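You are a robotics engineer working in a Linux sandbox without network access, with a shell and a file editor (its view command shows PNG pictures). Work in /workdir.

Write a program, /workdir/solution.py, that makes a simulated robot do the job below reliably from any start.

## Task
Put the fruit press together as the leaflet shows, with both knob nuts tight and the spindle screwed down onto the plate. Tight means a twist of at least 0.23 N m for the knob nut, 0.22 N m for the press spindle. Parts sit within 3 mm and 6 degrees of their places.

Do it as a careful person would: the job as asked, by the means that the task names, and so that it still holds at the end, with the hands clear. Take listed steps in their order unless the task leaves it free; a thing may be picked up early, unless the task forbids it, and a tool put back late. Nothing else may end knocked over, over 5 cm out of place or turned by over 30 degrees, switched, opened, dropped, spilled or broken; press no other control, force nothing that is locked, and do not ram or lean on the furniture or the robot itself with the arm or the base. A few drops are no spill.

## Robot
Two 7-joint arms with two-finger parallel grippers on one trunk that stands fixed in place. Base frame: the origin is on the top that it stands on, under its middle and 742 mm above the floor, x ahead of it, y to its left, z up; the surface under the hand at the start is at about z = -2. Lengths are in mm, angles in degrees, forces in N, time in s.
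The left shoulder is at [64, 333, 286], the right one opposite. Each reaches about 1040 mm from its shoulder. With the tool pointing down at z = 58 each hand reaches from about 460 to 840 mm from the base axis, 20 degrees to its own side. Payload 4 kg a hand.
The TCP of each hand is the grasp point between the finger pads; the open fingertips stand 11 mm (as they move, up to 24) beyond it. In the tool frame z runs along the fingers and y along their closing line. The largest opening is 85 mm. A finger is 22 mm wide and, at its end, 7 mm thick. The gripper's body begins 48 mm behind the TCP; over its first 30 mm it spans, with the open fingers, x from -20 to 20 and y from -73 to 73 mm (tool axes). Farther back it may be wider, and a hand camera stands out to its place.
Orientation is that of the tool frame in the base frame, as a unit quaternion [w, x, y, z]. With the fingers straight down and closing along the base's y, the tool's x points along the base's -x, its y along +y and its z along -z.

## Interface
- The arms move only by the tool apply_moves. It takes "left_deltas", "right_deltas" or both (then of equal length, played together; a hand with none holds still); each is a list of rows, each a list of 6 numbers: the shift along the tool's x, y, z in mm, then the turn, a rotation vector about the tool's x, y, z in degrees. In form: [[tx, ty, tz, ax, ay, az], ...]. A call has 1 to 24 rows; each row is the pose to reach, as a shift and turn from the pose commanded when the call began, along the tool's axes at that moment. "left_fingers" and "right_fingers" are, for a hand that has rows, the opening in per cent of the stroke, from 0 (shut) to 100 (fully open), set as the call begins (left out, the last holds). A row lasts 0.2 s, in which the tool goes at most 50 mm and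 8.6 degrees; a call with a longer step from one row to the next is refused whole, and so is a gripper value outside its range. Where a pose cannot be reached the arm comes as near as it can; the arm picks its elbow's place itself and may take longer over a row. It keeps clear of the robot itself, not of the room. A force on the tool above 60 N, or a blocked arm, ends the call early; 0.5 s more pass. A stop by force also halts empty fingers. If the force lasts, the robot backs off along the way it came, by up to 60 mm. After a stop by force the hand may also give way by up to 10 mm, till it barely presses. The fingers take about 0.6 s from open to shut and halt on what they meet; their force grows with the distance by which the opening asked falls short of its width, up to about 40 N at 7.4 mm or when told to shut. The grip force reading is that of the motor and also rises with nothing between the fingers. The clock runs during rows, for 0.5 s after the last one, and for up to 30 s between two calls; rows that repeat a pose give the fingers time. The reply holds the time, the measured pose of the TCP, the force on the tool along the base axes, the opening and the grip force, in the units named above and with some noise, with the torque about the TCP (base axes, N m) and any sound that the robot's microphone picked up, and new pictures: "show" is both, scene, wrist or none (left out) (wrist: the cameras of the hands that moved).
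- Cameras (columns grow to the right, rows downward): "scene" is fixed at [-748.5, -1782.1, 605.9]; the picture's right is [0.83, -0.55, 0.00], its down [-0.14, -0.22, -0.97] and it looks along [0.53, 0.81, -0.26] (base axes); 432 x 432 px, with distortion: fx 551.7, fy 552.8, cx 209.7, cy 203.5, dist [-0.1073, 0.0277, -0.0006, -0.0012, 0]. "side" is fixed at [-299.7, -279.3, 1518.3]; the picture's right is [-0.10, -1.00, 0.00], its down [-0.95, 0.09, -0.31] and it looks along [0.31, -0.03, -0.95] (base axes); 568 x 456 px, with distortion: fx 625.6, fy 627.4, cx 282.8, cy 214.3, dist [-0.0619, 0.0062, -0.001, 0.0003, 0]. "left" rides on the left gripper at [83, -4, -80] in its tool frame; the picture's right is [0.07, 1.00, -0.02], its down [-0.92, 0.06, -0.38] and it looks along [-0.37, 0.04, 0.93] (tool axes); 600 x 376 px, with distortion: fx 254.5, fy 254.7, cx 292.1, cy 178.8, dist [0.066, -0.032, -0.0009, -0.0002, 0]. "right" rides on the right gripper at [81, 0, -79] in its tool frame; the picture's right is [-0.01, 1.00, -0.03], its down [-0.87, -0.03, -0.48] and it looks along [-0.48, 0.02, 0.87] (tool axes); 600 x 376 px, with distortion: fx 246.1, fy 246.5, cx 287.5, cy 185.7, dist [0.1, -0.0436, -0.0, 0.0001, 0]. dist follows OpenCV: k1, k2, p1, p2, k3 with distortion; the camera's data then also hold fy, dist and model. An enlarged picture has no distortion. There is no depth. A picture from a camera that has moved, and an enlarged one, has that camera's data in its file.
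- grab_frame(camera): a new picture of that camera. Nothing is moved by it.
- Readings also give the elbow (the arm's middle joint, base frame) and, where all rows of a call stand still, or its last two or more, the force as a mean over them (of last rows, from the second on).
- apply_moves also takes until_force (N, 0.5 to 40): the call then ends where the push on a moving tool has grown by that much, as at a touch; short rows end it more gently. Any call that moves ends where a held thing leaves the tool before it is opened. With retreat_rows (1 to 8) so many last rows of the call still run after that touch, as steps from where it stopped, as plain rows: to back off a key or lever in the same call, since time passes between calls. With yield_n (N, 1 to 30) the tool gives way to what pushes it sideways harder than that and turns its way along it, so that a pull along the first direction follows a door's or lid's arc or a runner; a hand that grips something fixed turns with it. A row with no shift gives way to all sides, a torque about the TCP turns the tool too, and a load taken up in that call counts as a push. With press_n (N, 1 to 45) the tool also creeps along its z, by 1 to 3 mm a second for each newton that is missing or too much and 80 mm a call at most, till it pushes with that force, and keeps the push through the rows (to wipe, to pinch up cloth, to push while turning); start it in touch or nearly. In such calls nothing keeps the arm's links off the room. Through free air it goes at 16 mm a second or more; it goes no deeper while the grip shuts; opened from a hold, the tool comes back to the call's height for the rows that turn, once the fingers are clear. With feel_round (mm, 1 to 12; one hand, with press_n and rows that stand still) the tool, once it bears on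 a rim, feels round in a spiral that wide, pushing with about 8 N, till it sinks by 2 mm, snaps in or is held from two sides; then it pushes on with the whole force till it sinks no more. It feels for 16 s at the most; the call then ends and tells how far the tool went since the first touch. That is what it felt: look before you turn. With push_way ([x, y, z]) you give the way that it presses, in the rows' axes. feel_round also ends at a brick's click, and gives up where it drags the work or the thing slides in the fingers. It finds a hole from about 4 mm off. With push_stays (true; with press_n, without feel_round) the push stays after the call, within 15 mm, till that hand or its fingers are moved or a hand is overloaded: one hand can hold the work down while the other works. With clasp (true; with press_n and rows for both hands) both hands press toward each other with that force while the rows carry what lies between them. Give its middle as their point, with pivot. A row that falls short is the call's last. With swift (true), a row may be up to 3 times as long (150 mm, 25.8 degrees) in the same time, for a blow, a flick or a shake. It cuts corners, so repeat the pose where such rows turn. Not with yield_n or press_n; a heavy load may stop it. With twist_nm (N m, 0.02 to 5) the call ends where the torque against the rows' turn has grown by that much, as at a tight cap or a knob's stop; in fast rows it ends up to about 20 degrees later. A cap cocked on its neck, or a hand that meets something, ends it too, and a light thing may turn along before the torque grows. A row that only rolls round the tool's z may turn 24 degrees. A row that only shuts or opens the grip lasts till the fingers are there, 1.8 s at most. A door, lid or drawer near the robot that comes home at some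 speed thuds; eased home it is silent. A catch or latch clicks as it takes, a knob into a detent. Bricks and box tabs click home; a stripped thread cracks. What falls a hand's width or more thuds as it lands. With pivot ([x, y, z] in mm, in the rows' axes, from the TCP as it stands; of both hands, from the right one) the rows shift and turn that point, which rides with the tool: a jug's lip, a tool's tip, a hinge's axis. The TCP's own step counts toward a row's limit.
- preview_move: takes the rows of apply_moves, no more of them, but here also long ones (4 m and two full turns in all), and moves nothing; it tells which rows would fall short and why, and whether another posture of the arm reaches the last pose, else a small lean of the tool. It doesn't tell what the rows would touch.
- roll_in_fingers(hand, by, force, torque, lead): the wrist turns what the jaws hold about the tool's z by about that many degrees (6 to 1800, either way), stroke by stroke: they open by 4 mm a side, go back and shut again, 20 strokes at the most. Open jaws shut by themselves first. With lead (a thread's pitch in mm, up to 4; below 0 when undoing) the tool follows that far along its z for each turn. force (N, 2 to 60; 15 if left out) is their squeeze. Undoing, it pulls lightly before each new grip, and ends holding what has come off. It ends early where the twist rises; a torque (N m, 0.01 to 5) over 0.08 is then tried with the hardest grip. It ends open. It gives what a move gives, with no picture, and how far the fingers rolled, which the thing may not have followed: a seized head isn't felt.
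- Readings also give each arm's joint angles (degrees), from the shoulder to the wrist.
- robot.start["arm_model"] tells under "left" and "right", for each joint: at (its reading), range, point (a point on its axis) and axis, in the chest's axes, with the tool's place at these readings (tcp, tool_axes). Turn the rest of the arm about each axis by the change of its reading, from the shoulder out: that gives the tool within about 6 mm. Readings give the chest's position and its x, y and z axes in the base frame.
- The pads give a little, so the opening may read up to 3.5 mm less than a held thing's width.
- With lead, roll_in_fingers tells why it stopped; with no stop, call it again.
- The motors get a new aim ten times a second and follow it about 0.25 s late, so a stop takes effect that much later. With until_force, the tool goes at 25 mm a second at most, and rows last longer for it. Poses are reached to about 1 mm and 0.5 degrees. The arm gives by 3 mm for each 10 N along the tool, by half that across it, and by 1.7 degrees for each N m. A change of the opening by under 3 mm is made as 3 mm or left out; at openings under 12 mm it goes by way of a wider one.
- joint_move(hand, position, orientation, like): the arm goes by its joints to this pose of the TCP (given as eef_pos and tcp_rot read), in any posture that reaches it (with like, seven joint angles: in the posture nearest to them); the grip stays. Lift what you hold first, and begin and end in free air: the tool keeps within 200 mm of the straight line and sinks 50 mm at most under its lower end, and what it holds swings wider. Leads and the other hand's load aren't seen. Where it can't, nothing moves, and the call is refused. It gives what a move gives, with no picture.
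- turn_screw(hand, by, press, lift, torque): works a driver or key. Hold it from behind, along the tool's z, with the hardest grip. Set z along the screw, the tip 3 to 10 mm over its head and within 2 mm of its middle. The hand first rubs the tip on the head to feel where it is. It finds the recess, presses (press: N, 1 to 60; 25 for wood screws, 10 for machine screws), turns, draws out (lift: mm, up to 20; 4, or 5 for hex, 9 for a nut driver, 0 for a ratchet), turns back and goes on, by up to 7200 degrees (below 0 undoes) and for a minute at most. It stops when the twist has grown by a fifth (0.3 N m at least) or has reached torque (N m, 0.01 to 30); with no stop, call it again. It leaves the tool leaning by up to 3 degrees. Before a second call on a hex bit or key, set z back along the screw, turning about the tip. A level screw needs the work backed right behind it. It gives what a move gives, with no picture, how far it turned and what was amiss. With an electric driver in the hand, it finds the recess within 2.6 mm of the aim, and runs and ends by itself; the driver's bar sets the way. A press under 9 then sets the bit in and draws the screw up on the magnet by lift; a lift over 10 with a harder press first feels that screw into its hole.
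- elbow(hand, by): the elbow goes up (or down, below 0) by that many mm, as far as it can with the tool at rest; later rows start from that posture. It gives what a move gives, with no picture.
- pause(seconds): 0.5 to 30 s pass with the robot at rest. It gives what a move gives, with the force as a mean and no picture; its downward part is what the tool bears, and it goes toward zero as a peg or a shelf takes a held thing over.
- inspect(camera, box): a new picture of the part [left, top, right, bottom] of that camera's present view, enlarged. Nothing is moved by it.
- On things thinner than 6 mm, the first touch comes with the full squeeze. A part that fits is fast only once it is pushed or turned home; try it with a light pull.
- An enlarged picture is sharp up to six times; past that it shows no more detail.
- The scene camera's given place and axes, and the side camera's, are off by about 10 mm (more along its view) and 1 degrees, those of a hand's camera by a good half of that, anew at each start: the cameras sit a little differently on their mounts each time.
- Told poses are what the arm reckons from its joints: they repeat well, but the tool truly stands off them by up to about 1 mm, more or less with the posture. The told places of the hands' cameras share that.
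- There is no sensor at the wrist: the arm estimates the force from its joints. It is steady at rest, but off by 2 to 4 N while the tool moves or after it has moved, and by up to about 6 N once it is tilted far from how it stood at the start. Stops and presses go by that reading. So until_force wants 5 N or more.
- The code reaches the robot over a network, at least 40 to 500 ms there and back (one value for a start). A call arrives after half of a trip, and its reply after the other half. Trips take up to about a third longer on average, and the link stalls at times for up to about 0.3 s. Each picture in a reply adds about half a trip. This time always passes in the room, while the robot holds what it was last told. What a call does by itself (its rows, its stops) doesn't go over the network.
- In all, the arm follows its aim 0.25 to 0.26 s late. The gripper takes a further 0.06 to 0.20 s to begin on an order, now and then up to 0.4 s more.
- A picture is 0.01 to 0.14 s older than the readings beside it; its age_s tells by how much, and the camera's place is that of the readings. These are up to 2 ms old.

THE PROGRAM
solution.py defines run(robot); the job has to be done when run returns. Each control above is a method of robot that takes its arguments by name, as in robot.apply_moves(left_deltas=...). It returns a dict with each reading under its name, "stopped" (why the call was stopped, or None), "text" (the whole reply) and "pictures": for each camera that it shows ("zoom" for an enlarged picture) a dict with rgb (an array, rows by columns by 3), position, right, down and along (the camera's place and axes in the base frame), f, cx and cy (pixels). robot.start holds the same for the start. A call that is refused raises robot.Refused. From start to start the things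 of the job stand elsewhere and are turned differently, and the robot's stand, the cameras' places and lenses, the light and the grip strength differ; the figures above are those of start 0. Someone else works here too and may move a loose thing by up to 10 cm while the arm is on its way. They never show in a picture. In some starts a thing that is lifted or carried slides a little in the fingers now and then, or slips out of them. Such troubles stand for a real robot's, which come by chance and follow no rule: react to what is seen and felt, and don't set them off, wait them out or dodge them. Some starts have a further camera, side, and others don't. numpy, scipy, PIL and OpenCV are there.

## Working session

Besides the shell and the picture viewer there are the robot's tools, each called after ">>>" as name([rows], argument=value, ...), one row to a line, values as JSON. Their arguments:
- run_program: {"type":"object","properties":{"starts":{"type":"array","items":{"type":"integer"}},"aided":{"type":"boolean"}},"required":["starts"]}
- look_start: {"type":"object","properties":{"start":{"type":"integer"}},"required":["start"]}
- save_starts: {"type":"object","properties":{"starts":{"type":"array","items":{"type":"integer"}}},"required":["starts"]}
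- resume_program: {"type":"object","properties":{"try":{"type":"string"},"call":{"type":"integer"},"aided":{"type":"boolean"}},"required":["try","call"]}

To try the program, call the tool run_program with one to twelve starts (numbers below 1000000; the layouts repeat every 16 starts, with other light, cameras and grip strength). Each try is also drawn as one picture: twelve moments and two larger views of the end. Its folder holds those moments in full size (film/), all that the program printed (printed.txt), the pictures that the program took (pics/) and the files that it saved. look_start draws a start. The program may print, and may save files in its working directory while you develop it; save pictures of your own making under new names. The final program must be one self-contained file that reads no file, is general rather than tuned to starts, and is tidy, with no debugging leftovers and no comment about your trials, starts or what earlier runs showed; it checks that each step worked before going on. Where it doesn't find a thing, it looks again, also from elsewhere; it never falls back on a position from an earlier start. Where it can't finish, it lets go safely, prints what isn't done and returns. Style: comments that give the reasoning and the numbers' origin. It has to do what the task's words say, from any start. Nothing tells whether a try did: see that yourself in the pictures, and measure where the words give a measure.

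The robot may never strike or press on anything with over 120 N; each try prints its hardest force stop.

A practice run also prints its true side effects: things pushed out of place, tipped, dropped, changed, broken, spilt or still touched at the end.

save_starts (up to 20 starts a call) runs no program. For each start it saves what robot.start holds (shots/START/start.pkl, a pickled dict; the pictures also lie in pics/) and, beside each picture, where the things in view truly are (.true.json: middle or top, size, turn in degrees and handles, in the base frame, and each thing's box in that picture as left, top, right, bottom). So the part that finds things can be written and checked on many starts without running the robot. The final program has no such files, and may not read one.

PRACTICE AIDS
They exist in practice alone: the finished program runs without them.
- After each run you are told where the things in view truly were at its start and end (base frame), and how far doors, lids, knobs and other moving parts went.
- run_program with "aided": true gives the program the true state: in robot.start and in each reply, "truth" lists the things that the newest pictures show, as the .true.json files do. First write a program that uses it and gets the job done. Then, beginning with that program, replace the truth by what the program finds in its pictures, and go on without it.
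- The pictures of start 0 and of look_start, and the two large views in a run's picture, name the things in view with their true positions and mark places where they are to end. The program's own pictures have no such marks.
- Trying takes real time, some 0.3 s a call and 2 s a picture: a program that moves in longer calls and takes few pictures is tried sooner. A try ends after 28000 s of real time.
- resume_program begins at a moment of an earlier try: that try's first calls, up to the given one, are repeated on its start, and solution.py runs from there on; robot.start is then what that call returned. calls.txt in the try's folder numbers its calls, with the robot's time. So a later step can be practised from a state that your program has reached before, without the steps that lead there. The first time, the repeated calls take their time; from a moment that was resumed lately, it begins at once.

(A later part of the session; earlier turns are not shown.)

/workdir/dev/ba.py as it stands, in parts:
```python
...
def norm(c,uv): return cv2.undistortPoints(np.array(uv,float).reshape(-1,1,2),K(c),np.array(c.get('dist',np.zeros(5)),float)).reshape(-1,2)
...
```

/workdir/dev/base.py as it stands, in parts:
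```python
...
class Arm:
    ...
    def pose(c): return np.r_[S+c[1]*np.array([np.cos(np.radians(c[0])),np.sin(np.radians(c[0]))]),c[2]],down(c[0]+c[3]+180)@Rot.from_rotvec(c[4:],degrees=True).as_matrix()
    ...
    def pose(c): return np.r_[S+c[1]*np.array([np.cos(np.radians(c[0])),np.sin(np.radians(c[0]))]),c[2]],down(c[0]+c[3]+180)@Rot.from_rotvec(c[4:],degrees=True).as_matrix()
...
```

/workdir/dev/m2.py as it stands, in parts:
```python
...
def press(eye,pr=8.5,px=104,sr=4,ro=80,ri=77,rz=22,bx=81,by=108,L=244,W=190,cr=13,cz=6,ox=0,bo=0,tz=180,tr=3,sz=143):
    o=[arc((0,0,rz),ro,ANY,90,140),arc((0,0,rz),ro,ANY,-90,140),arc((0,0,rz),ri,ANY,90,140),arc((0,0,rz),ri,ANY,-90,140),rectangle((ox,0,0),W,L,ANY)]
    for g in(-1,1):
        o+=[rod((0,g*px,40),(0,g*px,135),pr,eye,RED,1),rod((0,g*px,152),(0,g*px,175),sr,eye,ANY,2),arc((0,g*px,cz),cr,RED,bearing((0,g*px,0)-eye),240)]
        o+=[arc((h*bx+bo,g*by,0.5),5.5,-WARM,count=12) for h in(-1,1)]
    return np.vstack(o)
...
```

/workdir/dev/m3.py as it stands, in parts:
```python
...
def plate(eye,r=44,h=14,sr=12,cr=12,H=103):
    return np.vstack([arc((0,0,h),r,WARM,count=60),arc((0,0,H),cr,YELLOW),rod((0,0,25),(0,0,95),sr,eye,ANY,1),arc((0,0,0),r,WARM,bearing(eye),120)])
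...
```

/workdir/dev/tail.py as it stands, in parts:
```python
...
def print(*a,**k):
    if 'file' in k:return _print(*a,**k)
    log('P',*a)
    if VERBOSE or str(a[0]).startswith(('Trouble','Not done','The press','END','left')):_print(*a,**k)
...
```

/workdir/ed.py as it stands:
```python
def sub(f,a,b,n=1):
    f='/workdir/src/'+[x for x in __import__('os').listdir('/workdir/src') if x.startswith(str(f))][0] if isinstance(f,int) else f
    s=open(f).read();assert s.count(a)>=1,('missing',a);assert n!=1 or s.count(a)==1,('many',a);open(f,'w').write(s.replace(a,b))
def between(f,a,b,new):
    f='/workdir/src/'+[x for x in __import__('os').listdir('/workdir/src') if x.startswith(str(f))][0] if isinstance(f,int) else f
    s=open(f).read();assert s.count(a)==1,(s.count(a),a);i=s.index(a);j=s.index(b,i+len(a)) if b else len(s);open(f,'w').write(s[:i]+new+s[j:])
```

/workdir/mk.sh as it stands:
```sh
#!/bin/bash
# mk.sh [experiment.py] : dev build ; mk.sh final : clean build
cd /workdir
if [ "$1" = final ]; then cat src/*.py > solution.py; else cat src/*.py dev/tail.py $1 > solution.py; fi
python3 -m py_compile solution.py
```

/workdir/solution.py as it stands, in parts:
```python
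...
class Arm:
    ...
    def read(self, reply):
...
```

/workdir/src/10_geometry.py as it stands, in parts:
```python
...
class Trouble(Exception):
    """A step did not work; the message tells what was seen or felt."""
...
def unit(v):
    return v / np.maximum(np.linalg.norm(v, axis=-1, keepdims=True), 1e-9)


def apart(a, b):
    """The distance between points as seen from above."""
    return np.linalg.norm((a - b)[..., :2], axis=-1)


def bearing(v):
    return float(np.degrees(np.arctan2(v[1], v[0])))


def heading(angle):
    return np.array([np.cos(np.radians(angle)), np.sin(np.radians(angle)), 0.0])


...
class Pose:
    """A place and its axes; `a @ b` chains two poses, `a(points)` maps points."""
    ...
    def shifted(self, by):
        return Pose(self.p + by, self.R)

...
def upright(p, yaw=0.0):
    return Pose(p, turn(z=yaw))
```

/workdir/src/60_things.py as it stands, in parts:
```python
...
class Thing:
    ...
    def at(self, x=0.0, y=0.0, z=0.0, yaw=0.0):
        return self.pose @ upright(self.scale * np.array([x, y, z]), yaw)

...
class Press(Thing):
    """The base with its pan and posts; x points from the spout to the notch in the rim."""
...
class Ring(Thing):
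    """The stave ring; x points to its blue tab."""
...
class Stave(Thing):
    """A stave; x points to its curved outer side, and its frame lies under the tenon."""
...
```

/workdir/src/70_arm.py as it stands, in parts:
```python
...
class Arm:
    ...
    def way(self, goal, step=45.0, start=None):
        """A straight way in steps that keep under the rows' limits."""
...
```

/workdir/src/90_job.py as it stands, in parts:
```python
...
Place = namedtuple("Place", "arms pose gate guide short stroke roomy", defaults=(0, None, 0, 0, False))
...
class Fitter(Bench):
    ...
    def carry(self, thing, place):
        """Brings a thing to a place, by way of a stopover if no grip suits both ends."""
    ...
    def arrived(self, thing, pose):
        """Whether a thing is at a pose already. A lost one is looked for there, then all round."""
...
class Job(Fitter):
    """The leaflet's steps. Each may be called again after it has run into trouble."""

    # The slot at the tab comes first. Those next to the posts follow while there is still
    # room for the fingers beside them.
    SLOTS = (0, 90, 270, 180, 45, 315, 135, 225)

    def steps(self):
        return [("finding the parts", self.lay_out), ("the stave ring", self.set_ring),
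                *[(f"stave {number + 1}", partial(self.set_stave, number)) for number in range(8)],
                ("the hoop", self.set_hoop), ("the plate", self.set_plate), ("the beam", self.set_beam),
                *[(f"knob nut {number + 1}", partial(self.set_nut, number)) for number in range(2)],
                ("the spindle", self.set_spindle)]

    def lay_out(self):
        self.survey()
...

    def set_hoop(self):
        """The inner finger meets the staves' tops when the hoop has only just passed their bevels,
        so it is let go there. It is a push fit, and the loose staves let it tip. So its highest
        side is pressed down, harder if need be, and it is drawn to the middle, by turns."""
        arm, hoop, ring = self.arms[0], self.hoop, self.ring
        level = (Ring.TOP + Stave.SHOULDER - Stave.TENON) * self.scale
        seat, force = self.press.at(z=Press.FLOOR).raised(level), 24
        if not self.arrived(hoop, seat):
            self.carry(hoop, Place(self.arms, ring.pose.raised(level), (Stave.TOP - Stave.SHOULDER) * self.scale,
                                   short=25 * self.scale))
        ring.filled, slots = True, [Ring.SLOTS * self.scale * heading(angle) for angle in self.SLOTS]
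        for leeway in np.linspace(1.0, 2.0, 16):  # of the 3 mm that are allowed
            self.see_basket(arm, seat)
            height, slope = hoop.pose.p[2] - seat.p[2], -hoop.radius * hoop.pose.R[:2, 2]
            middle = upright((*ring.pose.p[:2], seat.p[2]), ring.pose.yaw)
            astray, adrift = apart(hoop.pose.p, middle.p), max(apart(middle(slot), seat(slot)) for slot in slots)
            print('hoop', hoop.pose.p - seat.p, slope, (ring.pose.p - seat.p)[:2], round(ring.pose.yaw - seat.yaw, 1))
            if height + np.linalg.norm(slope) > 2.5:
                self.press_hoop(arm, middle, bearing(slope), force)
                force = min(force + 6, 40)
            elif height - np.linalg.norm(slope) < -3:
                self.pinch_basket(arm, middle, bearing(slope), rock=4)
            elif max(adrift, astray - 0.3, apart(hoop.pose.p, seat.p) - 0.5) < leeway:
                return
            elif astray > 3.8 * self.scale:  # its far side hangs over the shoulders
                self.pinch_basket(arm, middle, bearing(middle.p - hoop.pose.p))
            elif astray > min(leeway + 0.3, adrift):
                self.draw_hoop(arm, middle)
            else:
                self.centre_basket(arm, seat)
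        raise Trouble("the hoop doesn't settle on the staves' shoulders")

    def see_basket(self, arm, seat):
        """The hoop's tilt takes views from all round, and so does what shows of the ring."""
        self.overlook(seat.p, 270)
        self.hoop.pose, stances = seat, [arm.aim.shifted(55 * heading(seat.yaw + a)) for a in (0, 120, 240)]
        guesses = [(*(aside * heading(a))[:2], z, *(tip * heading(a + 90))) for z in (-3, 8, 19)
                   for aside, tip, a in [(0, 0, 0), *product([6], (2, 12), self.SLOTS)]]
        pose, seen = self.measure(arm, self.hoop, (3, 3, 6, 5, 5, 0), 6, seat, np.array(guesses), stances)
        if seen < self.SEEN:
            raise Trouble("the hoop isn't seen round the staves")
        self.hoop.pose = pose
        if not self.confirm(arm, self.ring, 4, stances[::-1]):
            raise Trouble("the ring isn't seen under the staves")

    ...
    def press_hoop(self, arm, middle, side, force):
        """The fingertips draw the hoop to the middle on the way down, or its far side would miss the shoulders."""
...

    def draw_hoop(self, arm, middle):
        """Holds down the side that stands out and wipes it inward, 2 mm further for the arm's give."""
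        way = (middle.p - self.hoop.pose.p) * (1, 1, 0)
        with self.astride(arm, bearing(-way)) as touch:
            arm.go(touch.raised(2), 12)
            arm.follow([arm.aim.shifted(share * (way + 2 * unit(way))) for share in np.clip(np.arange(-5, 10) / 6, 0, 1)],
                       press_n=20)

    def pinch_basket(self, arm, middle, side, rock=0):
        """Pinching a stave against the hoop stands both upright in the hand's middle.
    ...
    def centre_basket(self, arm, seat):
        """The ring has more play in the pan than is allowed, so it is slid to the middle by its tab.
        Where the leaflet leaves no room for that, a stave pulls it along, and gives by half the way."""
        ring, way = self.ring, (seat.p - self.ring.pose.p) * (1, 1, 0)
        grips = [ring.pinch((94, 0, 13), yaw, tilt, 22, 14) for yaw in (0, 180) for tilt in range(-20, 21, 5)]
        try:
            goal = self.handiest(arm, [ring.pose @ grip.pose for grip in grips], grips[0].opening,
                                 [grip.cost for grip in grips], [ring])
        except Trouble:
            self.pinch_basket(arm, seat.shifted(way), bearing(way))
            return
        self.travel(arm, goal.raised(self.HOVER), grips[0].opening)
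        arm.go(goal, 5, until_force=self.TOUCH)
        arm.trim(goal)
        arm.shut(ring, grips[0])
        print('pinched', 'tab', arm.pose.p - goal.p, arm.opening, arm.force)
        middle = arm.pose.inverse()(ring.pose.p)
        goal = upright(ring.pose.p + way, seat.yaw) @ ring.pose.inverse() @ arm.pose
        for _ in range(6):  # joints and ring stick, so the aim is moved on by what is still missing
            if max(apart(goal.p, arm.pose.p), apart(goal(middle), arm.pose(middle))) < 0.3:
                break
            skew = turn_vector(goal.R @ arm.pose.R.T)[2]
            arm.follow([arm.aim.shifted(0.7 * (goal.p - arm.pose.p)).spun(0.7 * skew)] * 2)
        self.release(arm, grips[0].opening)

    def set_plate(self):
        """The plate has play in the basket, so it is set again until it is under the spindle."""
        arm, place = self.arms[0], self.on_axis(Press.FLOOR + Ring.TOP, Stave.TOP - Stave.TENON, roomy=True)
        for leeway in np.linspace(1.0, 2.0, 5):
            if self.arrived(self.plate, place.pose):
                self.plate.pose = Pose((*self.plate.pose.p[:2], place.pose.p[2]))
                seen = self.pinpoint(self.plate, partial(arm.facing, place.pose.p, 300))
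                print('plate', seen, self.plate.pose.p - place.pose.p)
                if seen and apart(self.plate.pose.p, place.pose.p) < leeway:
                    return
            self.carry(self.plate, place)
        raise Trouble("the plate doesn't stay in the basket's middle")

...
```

View /workdir/v/a.png

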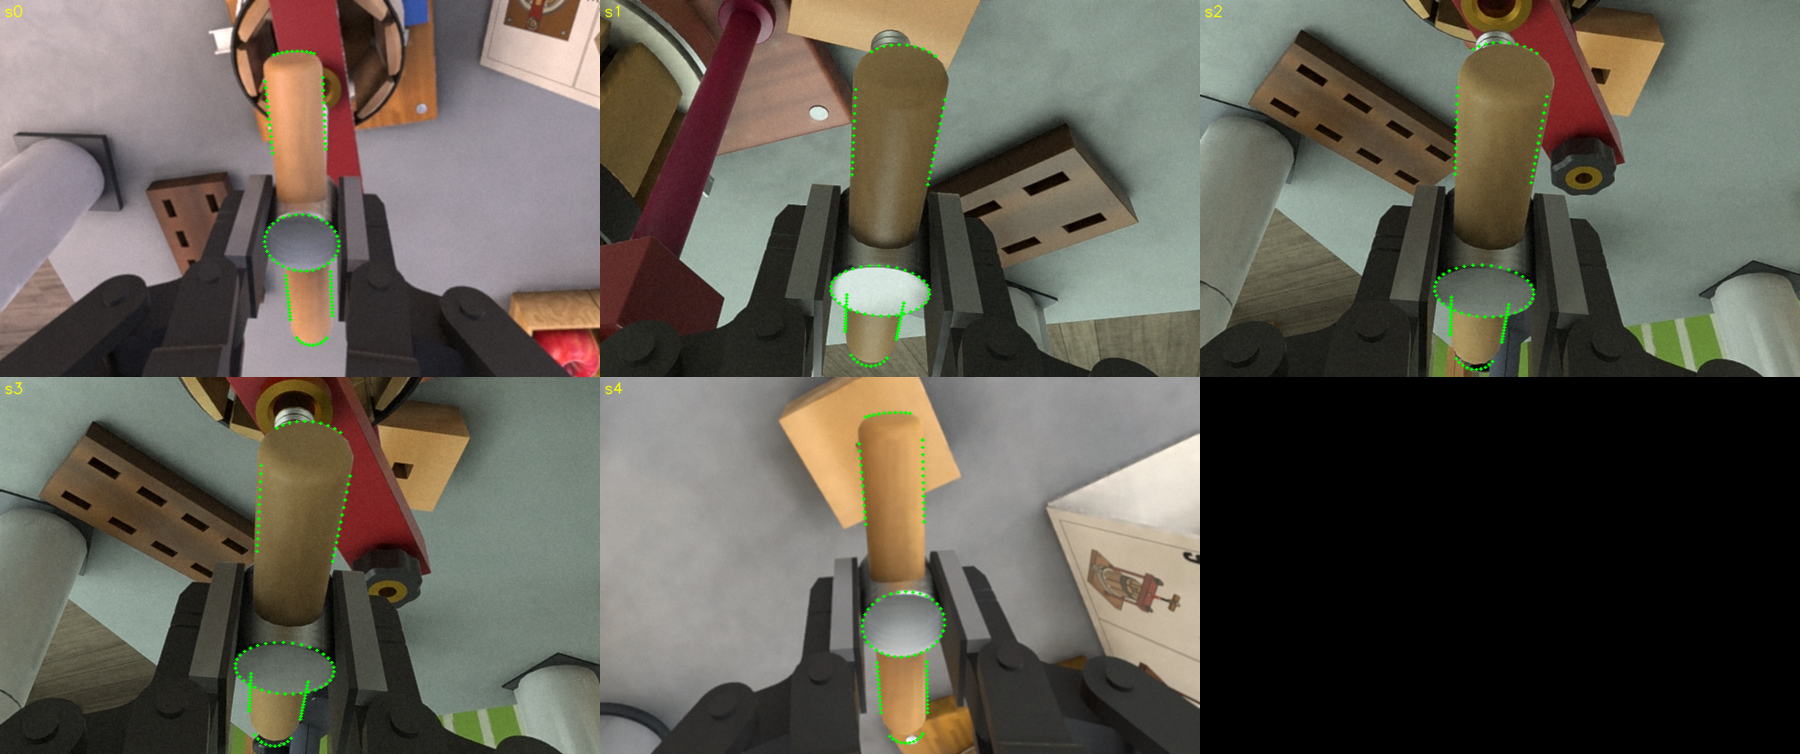

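```bash
cd /workdir && python3 - <<'E'
from ed import *
between(90,'    def set_hoop(self):','    def see_basket(','''    def set_hoop(self):
        """The inner finger meets the staves' tops when the hoop has only just passed their
        bevels, so it is let go there."""
        seat = self.ring.at(z=self.SHOULDERS)
        if not self.arrived(self.hoop, seat):
            self.carry(self.hoop, Place(self.arms, seat, (Stave.TOP - Stave.SHOULDER) * self.scale, short=25 * self.scale))
        self.true_basket(1.0)

    def true_basket(self, first_leeway):
        """The hoop is a push fit, and the loose staves let it tip. So its highest side is pressed
        down, harder if need be, and hoop and ring are brought to the middle, by turns."""
        arm, hoop, ring = self.arms[0], self.hoop, self.ring
        seat, force, wipe = self.press.at(z=Press.FLOOR + self.SHOULDERS), 24, False
        ring.filled, slots = True, [Ring.SLOTS * self.scale * heading(angle) for angle in self.SLOTS]
        for leeway in np.linspace(first_leeway, 2.0, 18):  # of the 3 mm that are allowed
            self.see_basket(arm, seat)
            height, slope = hoop.pose.p[2] - seat.p[2], -hoop.radius * hoop.pose.R[:2, 2]
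            middle = upright((*ring.pose.p[:2], seat.p[2]), ring.pose.yaw)
            astray, adrift = apart(hoop.pose.p, middle.p), max(apart(middle(slot), seat(slot)) for slot in slots)
            print('hoop', hoop.pose.p - seat.p, slope, (ring.pose.p - seat.p)[:2], round(ring.pose.yaw - seat.yaw, 1))
            if height + np.linalg.norm(slope) > 2.5:
                self.press_hoop(arm, middle, bearing(slope), force)
                force = min(force + 6, 40)
            elif height - np.linalg.norm(slope) < -3:
                self.pinch_basket(arm, middle, bearing(slope), rock=4)
            elif max(adrift, astray - 0.3, apart(hoop.pose.p, seat.p) - 0.4) < leeway:
                return
            elif astray < min(leeway + 0.3, adrift):
                self.centre_basket(arm, seat)
            else:
                wipe = not wipe and astray < 3.8 * self.scale  # beyond that, it hangs over the shoulders
                if wipe:
                    self.wipe_hoop(arm, middle)
                else:
                    self.pinch_basket(arm, middle, bearing(middle.p - hoop.pose.p))
        raise Trouble("the hoop doesn't settle on the staves' shoulders")

''')
sub(90,'def draw_hoop(','def wipe_hoop(')
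sub(90,'    SLOTS = (0, 90, 270, 180, 45, 315, 135, 225)\n','    SLOTS = (0, 90, 270, 180, 45, 315, 135, 225)\n    SHOULDERS = Ring.TOP + Stave.SHOULDER - Stave.TENON  # their height above the ring\'s foot\n')
sub(90,'a stave pulls it along, and gives by half the way."""','a stave pulls it along, further by its play."""')
sub(90,'self.pinch_basket(arm, seat.shifted(way), bearing(way))','self.pinch_basket(arm, seat.shifted(Stave.play * unit(way)), bearing(way))')
sub(90,'''                self.plate.pose = Pose((*self.plate.pose.p[:2], place.pose.p[2]))
''','''                self.plate.pose = Pose((*self.plate.pose.p[:2], place.pose.p[2]))
                self.true_basket(1.6)  # it may have brushed the staves
''')
E
cat src/20_view.py src/40_search.py | head -150
```

```text
# ------------------------------------------------------------------------------ pictures

class View:
    """A hand camera's picture. `mount` is the correction to the camera's told pose."""

    def __init__(self, picture, mount, tool):
        self.rgb = np.asarray(picture["rgb"], np.uint8)
        axes = np.array([picture["right"], picture["down"], picture["along"]], float).T
        self.told = Pose(picture["position"], Rotation.from_matrix(axes).as_matrix())
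        self.eye = self.told @ mount
        self.tool = tool
        self.f = np.array([picture["f"], picture.get("fy", picture["f"])], float)
        # cx and cy count from the picture's corner, array indices from a pixel's middle.
        self.centre = np.array([picture["cx"], picture["cy"]], float) - 0.5
        self.dist = np.array(picture.get("dist", np.zeros(5)), float)
        self.size = np.array(self.rgb.shape[1::-1])

    def project(self, points):
        v = (np.asarray(points, float) - self.eye.p) @ self.eye.R
        n = v[..., :2] / np.maximum(v[..., 2:], 1.0)
        if self.dist.any():
            k1, k2, p1, p2, _ = self.dist
            x, y = np.clip(n[..., 0], -2, 2), np.clip(n[..., 1], -2, 2)
            r2 = np.minimum(x * x + y * y, 3.0)  # the polynomial folds back outside the picture
            n = n * (1 + k1 * r2 + k2 * r2 * r2)[..., None] + np.stack(
                [2 * p1 * x * y + p2 * (r2 + 2 * x * x), p1 * (r2 + 2 * y * y) + 2 * p2 * x * y], -1)
        return n * self.f + self.centre

    def contains(self, pixels, border=0.0):
        return ((pixels >= border) & (pixels <= self.size - 1 - border)).all(-1)

    def rays(self, pixels):
        """Unit directions of pixels, in the camera's own axes."""
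        matrix = np.array([[self.f[0], 0, self.centre[0]], [0, self.f[1], self.centre[1]], [0, 0, 1]])
        flat = cv2.undistortPoints(np.reshape(pixels, (-1, 1, 2)).astype(float), matrix, self.dist)
        return unit(np.c_[flat[:, 0], np.ones(len(flat))])

    def colours(self, pixels):
        """The colours at a two-dimensional array of pixels."""
        return cv2.remap(self.rgb.astype(np.float32), pixels.astype(np.float32), None,
                         cv2.INTER_LINEAR, borderMode=cv2.BORDER_REPLICATE)

    def fingers(self):
        """Mask of the open fingers, from their stated size with 10 mm to spare."""
        mask = np.zeros(self.rgb.shape[:2], np.uint8)
        for side in (-1, 1):
            corners = [(x, side * y, z) for x in (-21, 21) for y, z in ((33, 21), (66, 21), (0, -45), (95, -45))]
            hull = cv2.convexHull(self.project(self.tool(corners)).astype(np.int32))
            cv2.fillConvexPoly(mask, hull, 1)
        return mask


def calibrate(views):
    """The mount correction under which rays to the same landmarks meet best.

    Returns it with the number of landmark pairs that agree with it."""
    sift = cv2.SIFT_create(nfeatures=900, contrastThreshold=0.02, enable_precise_upscale=True)
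    marks = []
    for view in views:
        points, looks = sift.detectAndCompute(cv2.cvtColor(view.rgb, cv2.COLOR_RGB2GRAY), 1 - view.fingers())
        if len(points) >= 10:
            marks.append((view, view.rays(np.array([k.pt for k in points])), looks))

    def gaps(mount, pair):
        """The angle (mrad) by which each two rays miss one plane, and whether they converge."""
        first, second, a, b = pair
        first, second = first.told @ mount, second.told @ mount
        a, b, base = a @ first.R.T, b @ second.R.T, second.p - first.p
        na, nb = np.cross(base, a), np.cross(base, b)
        return 1000 * (na * b).sum(1) / np.sqrt((na * na + nb * nb).sum(1)), (a - b) @ base > 0

    pairs = []
    for i, (first, a, looks_a) in enumerate(marks):
        for second, b, looks_b in marks[:i]:
            found = np.array([(m.queryIdx, m.trainIdx) for m, n in cv2.BFMatcher().knnMatch(looks_a, looks_b, k=2)
                              if m.distance < 0.8 * n.distance], int).reshape(-1, 2)
            gap, ahead = gaps(Pose(), (first, second, a[found[:, 0]], b[found[:, 1]]))
            found = found[ahead & (np.abs(gap) < 60)]  # the told mount explains no larger miss
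            if len(found) >= 8 and np.linalg.norm(first.told.p - second.told.p) > 30:
                pairs.append((first, second, a[found[:, 0]], b[found[:, 1]]))

    def misses(x):
        mount = Pose(x[:3], turn(*x[3:]))
        return np.concatenate([gaps(mount, pair)[0] for pair in pairs] + [x / 10])

    x = np.zeros(6)
    for softness in (10, 3, 1):  # one pixel is about 4 mrad
        x = least_squares(misses, x, loss="cauchy", f_scale=softness, xtol=1e-4).x
    return Pose(x[:3], turn(*x[3:])), int((np.abs(misses(x)) < 3).sum())


# ------------------------------------------------------------------------------ searching

class Chart:
    """Several views laid onto level planes. Edges that lie in a plane add up there, while
    those above or below it fall on a different cell in each view and fade."""

    CELL = 2.0  # mm; about one pixel of a camera half a metre up

    def __init__(self, views, low, high):
        self.low = np.array(low[:2], float)
        self.size = tuple(fft.next_fast_len(int(n)) for n in (np.array(high[:2]) - self.low) / self.CELL)
        self.sheets, self.layer = [], lru_cache(maxsize=8)(self.layer)
        for view in views:
            lens = np.array([[view.f[0], 0, view.centre[0]], [0, view.f[1], view.centre[1]], [0, 0, 1]])
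            columns, rows = np.meshgrid(*map(np.arange, view.size))
            rays = unit(np.dstack([columns, rows, np.ones_like(rows)]) @ np.linalg.inv(lens).T)
            clear = cv2.erode(cv2.undistort(1 - view.fingers(), lens, view.dist), np.ones((7, 7)), borderValue=0)
            # A view counts by its pixels per square millimetre of the plane.
            weight = clear * np.maximum(-rays @ view.eye.R[2], 0) ** 3 * (view.f[0] / view.eye.p[2]) ** 2
            rgb = cv2.undistort(view.rgb, lens, view.dist)
            self.sheets.append((lens @ view.eye.R.T, view.eye.p, rgb, weight.astype(np.float32)))

    def points(self, z):
        columns, rows = np.meshgrid(*map(np.arange, self.size))
        return np.dstack([columns, rows, 0 * rows]) * self.CELL + np.r_[self.low, z]

    def steps(self, z, cue):
        """For each view, its steps in the plane z (complex, at most 1 long) and their weight."""
        for camera, eye, rgb, weight in self.sheets:
            plane = camera @ np.c_[self.CELL * np.eye(3)[:, :2], np.r_[self.low, z] - eye]
            shade, weight = (cv2.warpPerspective(sheet, plane, self.size, flags=cv2.INTER_LINEAR | cv2.WARP_INVERSE_MAP)
                             for sheet in (rgb @ np.float32(cue), weight))
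            step = cv2.Sobel(shade, -1, 1, 0, scale=0.25) + 1j * cv2.Sobel(shade, -1, 0, 1, scale=0.25)
            yield step / (np.abs(step) + 12), weight  # 12 grey levels count half

    def layer(self, z, cue):
        """The spectrum of all views' mean step."""
        total, weights = 0, 0.05
        for step, weight in self.steps(z, cue):
            total, weights = total + step * weight, weights + weight
        return fft.fft2(gaussian_filter(total / weights, 1.0))

    def seek(self, outline, foot, scale, yaws, count=1, where=None):
        """The `count` best places of an upright outline, as (score, pose), best first.

        `where` tells for an array of points whether it may stand there."""
        outline = outline[outline[:, 6:].any(1)]
        kinds, kind = np.unique(np.c_[outline[:, 2].round(), outline[:, 6:]], axis=0, return_inverse=True)
        layers = [self.layer(foot + scale * z, tuple(cue)) for z, *cue in kinds]
        best, best_yaw = np.full(self.size[::-1], -1.0), np.zeros(self.size[::-1])
        for yaw in yaws:
            turned, spectrum = moved(outline, upright((0, 0, 0), yaw), scale), 0
            for number, layer in enumerate(layers):
                samples = turned[kind.ravel() == number]
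                stamp = np.zeros(best.shape, np.complex64)
                column, row = np.round(samples[:, :2] / self.CELL).astype(int).T
                np.add.at(stamp, (row, column), 1j * (samples[:, 3] + 1j * samples[:, 4]))
                spectrum = spectrum + layer * fft.fft2(stamp).conj()
            score = fft.ifft2(spectrum).real / len(outline)
```

```bash
cd /workdir && grep -n "true_basket\|wipe_hoop\|fine=" src/*.py && ./mk.sh && python3 -c "import ast;ast.parse(open('solution.py').read())"
```

```text
src/30_edges.py:98:def settle(trace, views, spread, reach, fine=0.3):
src/80_bench.py:99:    def measure(self, arm, thing, spread, reach, frame=None, guesses=np.zeros((1, 6)), stances=(None,), fine=0.3):
src/80_bench.py:144:                thing.pose, _ = self.measure(arm, thing, (4, 1, 4, thing.sag, thing.swivel, 0.5), 2, pads, fine=0.08)
src/90_job.py:339:        self.true_basket(1.0)
src/90_job.py:341:    def true_basket(self, first_leeway):
src/90_job.py:365:                    self.wipe_hoop(arm, middle)
src/90_job.py:410:    def wipe_hoop(self, arm, middle):
src/90_job.py:467:                self.true_basket(1.6)  # it may have brushed the staves
```

>>> run_program(starts=[16,17,22,24,25,28,20], aided=true)

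```text
start 16: the program ran to its end; ended at 1794 s after 994 calls; force stops 0; side effects: none; picture: runs/058_start16/film.png
truly, at the start (base frame, mm): stave ring middle [200.0, -766.0, 9.0], turned -91.0 degrees; stave middle [139.0, -482.0, 57.0], turned 49.0 degrees; stave middle [109.0, -518.0, 57.0], turned 49.0 degrees; stave middle [78.0, -553.0, 57.0], turned 49.0 degrees; stave middle [48.0, -588.0, 57.0], turned 49.0 degrees; stave middle [183.0, -520.0, 57.0], turned -128.0 degrees; stave middle [152.0, -555.0, 57.0], turned -131.0 degrees; stave middle [122.0, -591.0, 57.0], turned -131.0 degrees; stave middle [92.0, -626.0, 57.0], turned -131.0 degrees; iron hoop middle [304.0, -48.0, 8.0], turned -105.0 degrees; pressing plate middle [340.0, 133.0, 46.0], turned -63.0 degrees; cross beam middle [122.0, -67.0, 13.0], turned -95.0 degrees; knob nut middle [155.0, 217.0, 6.0], turned -84.0 degrees; knob nut middle [258.0, 179.0, 6.0], turned -114.0 degrees; press spindle middle [293.0, -550.0, 48.0], turned 132.0 degrees; leaflet middle [498.0, -239.0, 138.0], turned -90.0 degrees
truly, at the end (base frame, mm): stave ring middle [288.0, -288.0, 33.0], turned -93.0 degrees; stave middle [329.0, -290.0, 82.0], turned -93.0 degrees; stave middle [240.0, -322.0, 82.0], turned 130.0 degrees; stave middle [312.0, -326.0, 82.0], turned -138.0 degrees; stave middle [276.0, -339.0, 82.0], turned 177.0 degrees; stave middle [316.0, -253.0, 82.0], turned -48.0 degrees; stave middle [243.0, -249.0, 82.0], turned 42.0 degrees; stave middle [227.0, -285.0, 82.0], turned 87.0 degrees; stave middle [280.0, -236.0, 82.0], turned -2.0 degrees; iron hoop middle [278.0, -288.0, 117.0], turned -160.0 degrees; pressing plate middle [278.0, -288.0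, 91.0], turned -126.0 degrees; cross beam middle [277.0, -288.0, 169.0], turned -92.0 degrees; knob nut middle [281.0, -193.0, 184.0], turned 119.0 degrees; knob nut middle [273.0, -384.0, 184.0], turned 90.0 degrees; press spindle middle [277.0, -288.0, 184.0], turned 114.0 degrees; leaflet middle [498.0, -239.0, 138.0], turned -90.0 degrees
Trouble with the plate: the pressing plate had to be looked for
The press is put together and tight.
END ring:1.6/0 stave8:2.4/1 hoop:1.9/1 plate:1.1/0 beam:1.3/0 nut2:0.6/0 spindle:1.4/0

start 17: the program ran to its end; ended at 1658 s after 880 calls; force stops 0; side effects: none; picture: runs/058_start17/film.png
truly, at the start (base frame, mm): stave ring middle [388.0, 478.0, 9.0], turned -101.0 degrees; stave middle [185.0, 157.0, 60.0], turned 84.0 degrees; stave middle [180.0, 108.0, 60.0], turned 84.0 degrees; stave middle [174.0, 58.0, 60.0], turned 84.0 degrees; stave middle [169.0, 8.0, 60.0], turned 84.0 degrees; stave middle [247.0, 151.0, 60.0], turned -93.0 degrees; stave middle [242.0, 101.0, 60.0], turned -96.0 degrees; stave middle [236.0, 51.0, 60.0], turned -96.0 degrees; stave middle [231.0, 2.0, 60.0], turned -96.0 degrees; iron hoop middle [260.0, -170.0, 9.0], turned -117.0 degrees; pressing plate middle [465.0, 614.0, 49.0], turned -110.0 degrees; cross beam middle [213.0, 472.0, 13.0], turned -93.0 degrees; knob nut middle [272.0, 742.0, 7.0], turned -132.0 degrees; knob nut middle [356.0, 618.0, 7.0], turned -106.0 degrees; press spindle middle [447.0, -36.0, 51.0], turned 121.0 degrees; spindle block middle [447.0, -35.0, 18.0], turned -115.0 degrees
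truly, at the end (base frame, mm): stave ring middle [404.0, 221.0, 35.0], turned -101.0 degrees; stave middle [340.0, 233.0, 87.0], turned 79.0 degrees; stave middle [349.0, 192.0, 87.0], turned 124.0 degrees; stave middle [425.0, 178.0, 87.0], turned -146.0 degrees; stave middle [383.0, 169.0, 87.0], turned 169.0 degrees; stave middle [448.0, 213.0, 87.0], turned -100.0 degrees; stave middle [439.0, 254.0, 87.0], turned -56.0 degrees; stave middle [362.0, 268.0, 87.0], turned 34.0 degrees; stave middle [404.0, 277.0, 87.0], turned -11.0 degrees; iron hoop middle [395.0, 223.0, 124.0], turned -64.0 degrees; pressing plate middle [394.0, 223.0, 98.0], turned -150.0 degrees; cross beam middle [394.0, 223.0, 181.0], turned -101.0 degrees; knob nut middle [413.0, 324.0, 198.0], turned 20.0 degrees; knob nut middle [375.0, 122.0, 198.0], turned 42.0 degrees; press spindle middle [394.0, 223.0, 197.0], turned 150.0 degrees; leaflet middle [697.0, 228.0, 133.0], turned -92.0 degrees
Trouble with the stave ring: the stave ring slipped out of the fingers
Trouble with the plate: the pressing plate had to be looked for
The press is put together and tight.
END ring:0.5/0 stave8:0.9/0 hoop:1.4/0 plate:0.7/0 beam:0.5/0 nut2:0.6/0 spindle:0.6/0

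start 22: the program ran to its end; ended at 1568 s after 754 calls; force stops 0; side effects: none; picture: runs/058_start22/film.png
truly, at the start (base frame, mm): stave ring middle [257.0, 508.0, 1.0], turned -121.0 degrees; stave middle [154.0, 137.0, 50.0], turned 99.0 degrees; stave middle [161.0, 90.0, 50.0], turned 98.0 degrees; stave middle [168.0, 43.0, 50.0], turned 98.0 degrees; stave middle [175.0, -4.0, 50.0], turned 98.0 degrees; stave middle [213.0, 145.0, 50.0], turned -82.0 degrees; stave middle [219.0, 98.0, 50.0], turned -82.0 degrees; stave middle [226.0, 52.0, 50.0], turned -82.0 degrees; stave middle [233.0, 5.0, 50.0], turned -82.0 degrees; iron hoop middle [219.0, -133.0, 0.0], turned -80.0 degrees; pressing plate middle [452.0, 149.0, 39.0], turned -103.0 degrees; cross beam middle [66.0, 529.0, 5.0], turned -72.0 degrees; knob nut middle [154.0, 655.0, -1.0], turned -85.0 degrees; knob nut middle [195.0, 814.0, -1.0], turned -88.0 degrees; press spindle middle [364.0, 757.0, 41.0], turned 106.0 degrees; stave rack middle [194.0, 71.0, 0.0], turned -82.0 degrees
truly, at the end (base frame, mm): stave ring middle [329.0, 330.0, 26.0], turned -87.0 degrees; stave middle [267.0, 327.0, 75.0], turned 94.0 degrees; stave middle [284.0, 292.0, 75.0], turned 138.0 degrees; stave middle [358.0, 295.0, 75.0], turned -131.0 degrees; stave middle [322.0, 277.0, 75.0], turned -175.0 degrees; stave middle [316.0, 382.0, 75.0], turned 2.0 degrees; stave middle [371.0, 333.0, 75.0], turned -87.0 degrees; stave middle [353.0, 368.0, 75.0], turned -42.0 degrees; stave middle [280.0, 364.0, 75.0], turned 49.0 degrees; iron hoop middle [320.0, 330.0, 110.0], turned -16.0 degrees; pressing plate middle [320.0, 329.0, 85.0], turned -79.0 degrees; cross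 beam middle [320.0, 329.0, 164.0], turned 94.0 degrees; knob nut middle [325.0, 232.0, 180.0], turned 36.0 degrees; knob nut middle [313.0, 426.0, 180.0], turned 73.0 degrees; press spindle middle [320.0, 329.0, 180.0], turned -106.0 degrees; leaflet middle [635.0, 308.0, 118.0], turned -86.0 degrees
The press is put together and tight.
END ring:1.4/0 stave8:2.6/1 hoop:1.4/0 plate:0.7/0 beam:0.7/0 nut2:0.7/0 spindle:1.2/0

start 24: the program ran to its end; ended at 1504 s after 764 calls; force stops 0; side effects: none; picture: runs/058_start24/film.png
truly, at the start (base frame, mm): stave ring middle [322.0, 58.0, 3.0], turned -86.0 degrees; stave middle [230.0, -349.0, 51.0], turned 84.0 degrees; stave middle [225.0, -395.0, 51.0], turned 84.0 degrees; stave middle [221.0, -441.0, 51.0], turned 80.0 degrees; stave middle [216.0, -487.0, 51.0], turned 84.0 degrees; stave middle [288.0, -355.0, 51.0], turned -96.0 degrees; stave middle [283.0, -401.0, 51.0], turned -96.0 degrees; stave middle [278.0, -447.0, 51.0], turned -96.0 degrees; stave middle [274.0, -493.0, 51.0], turned -96.0 degrees; iron hoop middle [414.0, -638.0, 3.0], turned -47.0 degrees; pressing plate middle [336.0, 247.0, 40.0], turned -30.0 degrees; cross beam middle [108.0, 28.0, 7.0], turned -80.0 degrees; knob nut middle [214.0, 224.0, 1.0], turned -53.0 degrees; knob nut middle [301.0, 355.0, 1.0], turned -95.0 degrees; press spindle middle [409.0, -445.0, 42.0], turned 148.0 degrees; leaflet middle [613.0, -226.0, 126.0], turned -97.0 degrees
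truly, at the end (base frame, mm): stave ring middle [365.0, -158.0, 27.0], turned -82.0 degrees; stave middle [348.0, -109.0, 76.0], turned 8.0 degrees; stave middle [406.0, -153.0, 76.0], turned -82.0 degrees; stave middle [304.0, -167.0, 76.0], turned 98.0 degrees; stave middle [362.0, -210.0, 76.0], turned -171.0 degrees; stave middle [396.0, -191.0, 76.0], turned -127.0 degrees; stave middle [324.0, -200.0, 76.0], turned 143.0 degrees; stave middle [385.0, -120.0, 76.0], turned -36.0 degrees; stave middle [314.0, -129.0, 76.0], turned 53.0 degrees; iron hoop middle [355.0, -160.0, 110.0], turned 24.0 degrees; pressing plate middle [356.0, -160.0, 85.0], turned -62.0 degrees; cross beam middle [356.0, -160.0, 162.0], turned -82.0 degrees; knob nut middle [342.0, -66.0, 178.0], turned 174.0 degrees; knob nut middle [368.0, -254.0, 178.0], turned 150.0 degrees; press spindle middle [356.0, -160.0, 178.0], turned 37.0 degrees; leaflet middle [613.0, -226.0, 126.0], turned -97.0 degrees
The press is put together and tight.
END ring:1.3/0 stave8:1.7/2 hoop:1.0/0 plate:0.6/0 beam:0.6/0 nut2:1.1/0 spindle:1.5/0

start 25: the program ran to its end; ended at 323 s after 137 calls; force stops 0; side effects: none; picture: runs/058_start25/film.png
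truly, at the start (base frame, mm): stave ring middle [379.0, 36.0, 3.0], turned -91.0 degrees; stave middle [176.0, -386.0, 53.0], turned 125.0 degrees; stave middle [204.0, -426.0, 53.0], turned 125.0 degrees; stave middle [233.0, -466.0, 53.0], turned 125.0 degrees; stave middle [261.0, -506.0, 53.0], turned 125.0 degrees; stave middle [226.0, -351.0, 53.0], turned -55.0 degrees; stave middle [254.0, -391.0, 53.0], turned -55.0 degrees; stave middle [282.0, -431.0, 53.0], turned -55.0 degrees; stave middle [311.0, -471.0, 53.0], turned -55.0 degrees; iron hoop middle [329.0, -674.0, 2.0], turned -105.0 degrees; pressing plate middle [377.0, -381.0, 42.0], turned -69.0 degrees; cross beam middle [198.0, 20.0, 7.0], turned -88.0 degrees; knob nut middle [96.0, 177.0, 0.0], turned -120.0 degrees; knob nut middle [225.0, 289.0, 0.0], turned -86.0 degrees; press spindle middle [463.0, 188.0, 44.0], turned -138.0 degrees; leaflet middle [617.0, -234.0, 123.0], turned -95.0 degrees
truly, at the end (base frame, mm): stave ring middle [373.0, -186.0, 28.0], turned -89.0 degrees; stave middle [176.0, -385.0, 53.0], turned 125.0 degrees; stave middle [416.0, -185.0, 79.0], turned -90.0 degrees; stave middle [233.0, -466.0, 53.0], turned 125.0 degrees; stave middle [261.0, -506.0, 53.0], turned 125.0 degrees; stave middle [226.0, -351.0, 53.0], turned -55.0 degrees; stave middle [254.0, -391.0, 53.0], turned -55.0 degrees; stave middle [282.0, -431.0, 53.0], turned -55.0 degrees; stave middle [362.0, -132.0, 79.0], turned 0.0 degrees; iron hoop middle [329.0, -674.0, 2.0], turned -105.0 degrees; pressing plate middle [377.0, -381.0, 42.0], turned -69.0 degrees; cross beam middle [198.0, 20.0, 7.0], turned -88.0 degrees; knob nut middle [96.0, 177.0, 0.0], turned -120.0 degrees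; knob nut middle [225.0, 289.0, 0.0], turned -86.0 degrees; press spindle middle [463.0, 188.0, 44.0], turned -138.0 degrees; stave rack middle [243.0, -428.0, 2.0], turned -55.0 degrees
Trouble with stave 3: the left hand has no clear way
Trouble with stave 3: the left hand has no clear way
Trouble with stave 3: the left hand has no clear way
Trouble with clearing the hands: the left hand did not arrive (out of reach)
Not done: stave 3, stave 4, stave 5, stave 6, stave 7, stave 8, the hoop, the plate, the beam, knob nut 1, knob nut 2, the spindle
END ring:0.9/0 stave8:285.2/0 hoop:501.3/0 plate:200.5/0 beam:310.5/0 nut2:440.4/0 spindle:413.5/0

start 28: the program ran to its end; ended at 805 s after 495 calls; force stops 0; side effects: none; picture: runs/058_start28/film.png
truly, at the start (base frame, mm): stave ring middle [268.0, 15.0, 9.0], turned -57.0 degrees; stave middle [236.0, -441.0, 59.0], turned 120.0 degrees; stave middle [260.0, -482.0, 59.0], turned 116.0 degrees; stave middle [283.0, -524.0, 59.0], turned 123.0 degrees; stave middle [307.0, -566.0, 59.0], turned 120.0 degrees; stave middle [288.0, -411.0, 59.0], turned -60.0 degrees; stave middle [312.0, -453.0, 59.0], turned -60.0 degrees; stave middle [336.0, -494.0, 59.0], turned -60.0 degrees; stave middle [359.0, -536.0, 59.0], turned -60.0 degrees; iron hoop middle [497.0, -674.0, 9.0], turned -78.0 degrees; pressing plate middle [142.0, 160.0, 48.0], turned -35.0 degrees; cross beam middle [111.0, -226.0, 13.0], turned -52.0 degrees; knob nut middle [90.0, 95.0, 7.0], turned -35.0 degrees; knob nut middle [-29.0, 94.0, 7.0], turned -90.0 degrees; press spindle middle [600.0, -340.0, 50.0], turned 79.0 degrees; leaflet middle [556.0, 89.0, 136.0], turned -51.0 degrees
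truly, at the end (base frame, mm): stave ring middle [377.0, -182.0, 34.0], turned -53.0 degrees; stave middle [327.0, -221.0, 85.0], turned 127.0 degrees; stave middle [317.0, -181.0, 85.0], turned 82.0 degrees; stave middle [362.0, -241.0, 85.0], turned 172.0 degrees; stave middle [399.0, -229.0, 85.0], turned -143.0 degrees; stave middle [411.0, -156.0, 85.0], turned -53.0 degrees; stave middle [420.0, -196.0, 85.0], turned -98.0 degrees; stave middle [377.0, -136.0, 85.0], turned -8.0 degrees; stave middle [338.0, -146.0, 85.0], turned 38.0 degrees; iron hoop middle [369.0, -188.0, 120.0], turned 4.0 degrees; pressing plate middle [372.0, -186.0, 95.0], turned -79.0 degrees; cross beam middle [111.0, -226.0, 13.0], turned -52.0 degrees; knob nut middle [90.0, 95.0, 7.0], turned -35.0 degrees; knob nut middle [-29.0, 94.0, 7.0], turned -90.0 degrees; press spindle middle [600.0, -340.0, 50.0], turned 79.0 degrees; leaflet middle [556.0, 89.0, 136.0], turned -51.0 degrees
Trouble with stave 3: the fingers shut to 15.0 mm, which doesn't suit the stave
Trouble with stave 5: the stave had to be looked for
Trouble with the hoop: the iron hoop had to be looked for
Trouble with the plate: the ring isn't seen under the staves
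Trouble with the plate: the ring isn't seen under the staves
Trouble with the plate: the ring isn't seen under the staves
Not done: the plate, the beam, knob nut 1, knob nut 2, the spindle
END ring:4.4/0 stave8:5.6/2 hoop:3.9/0 plate:6.7/0 beam:304.3/0 nut2:433.7/0 spindle:308.6/0

start 20: the program ran to its end; ended at 1680 s after 892 calls; force stops 0; side effects: none; picture: runs/058_start20/film.png
truly, at the start (base frame, mm): stave ring middle [606.0, -631.0, 10.0], turned -62.0 degrees; stave middle [197.0, -514.0, 60.0], turned 131.0 degrees; stave middle [228.0, -550.0, 60.0], turned 131.0 degrees; stave middle [259.0, -586.0, 60.0], turned 131.0 degrees; stave middle [291.0, -622.0, 60.0], turned 131.0 degrees; stave middle [242.0, -475.0, 60.0], turned -49.0 degrees; stave middle [273.0, -511.0, 60.0], turned -49.0 degrees; stave middle [305.0, -547.0, 60.0], turned -49.0 degrees; stave middle [336.0, -584.0, 60.0], turned -49.0 degrees; iron hoop middle [247.0, -42.0, 10.0], turned -10.0 degrees; pressing plate middle [146.0, 89.0, 49.0], turned -25.0 degrees; cross beam middle [121.0, -203.0, 15.0], turned -50.0 degrees; knob nut middle [115.0, -4.0, 8.0], turned -67.0 degrees; knob nut middle [69.0, 43.0, 8.0], turned -64.0 degrees; press spindle middle [538.0, -379.0, 51.0], turned 144.0 degrees; leaflet middle [560.0, -97.0, 125.0], turned -44.0 degrees
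truly, at the end (base frame, mm): stave ring middle [336.0, -254.0, 35.0], turned -56.0 degrees; stave middle [284.0, -290.0, 85.0], turned 124.0 degrees; stave middle [379.0, -269.0, 85.0], turned -101.0 degrees; stave middle [317.0, -312.0, 85.0], turned 168.0 degrees; stave middle [355.0, -304.0, 86.0], turned -145.0 degrees; stave middle [371.0, -231.0, 85.0], turned -56.0 degrees; stave middle [337.0, -209.0, 85.0], turned -11.0 degrees; stave middle [275.0, -250.0, 85.0], turned 79.0 degrees; stave middle [298.0, -217.0, 85.0], turned 34.0 degrees; iron hoop middle [328.0, -259.0, 121.0], turned -53.0 degrees; pressing plate middle [328.0, -259.0, 95.0], turned -96.0 degrees; cross beam middle [327.0, -259.0, 175.0], turned -55.0 degrees; knob nut middle [383.0, -341.0, 191.0], turned -73.0 degrees; knob nut middle [271.0, -179.0, 191.0], turned -94.0 degrees; press spindle middle [327.0, -259.0, 191.0], turned 4.0 degrees; leaflet middle [560.0, -97.0, 125.0], turned -44.0 degrees
The press is put together and tight.
END ring:1.4/0 stave8:3.4/2 hoop:1.4/1 plate:0.9/0 beam:0.9/0 nut2:1.2/0 spindle:1.5/0
```

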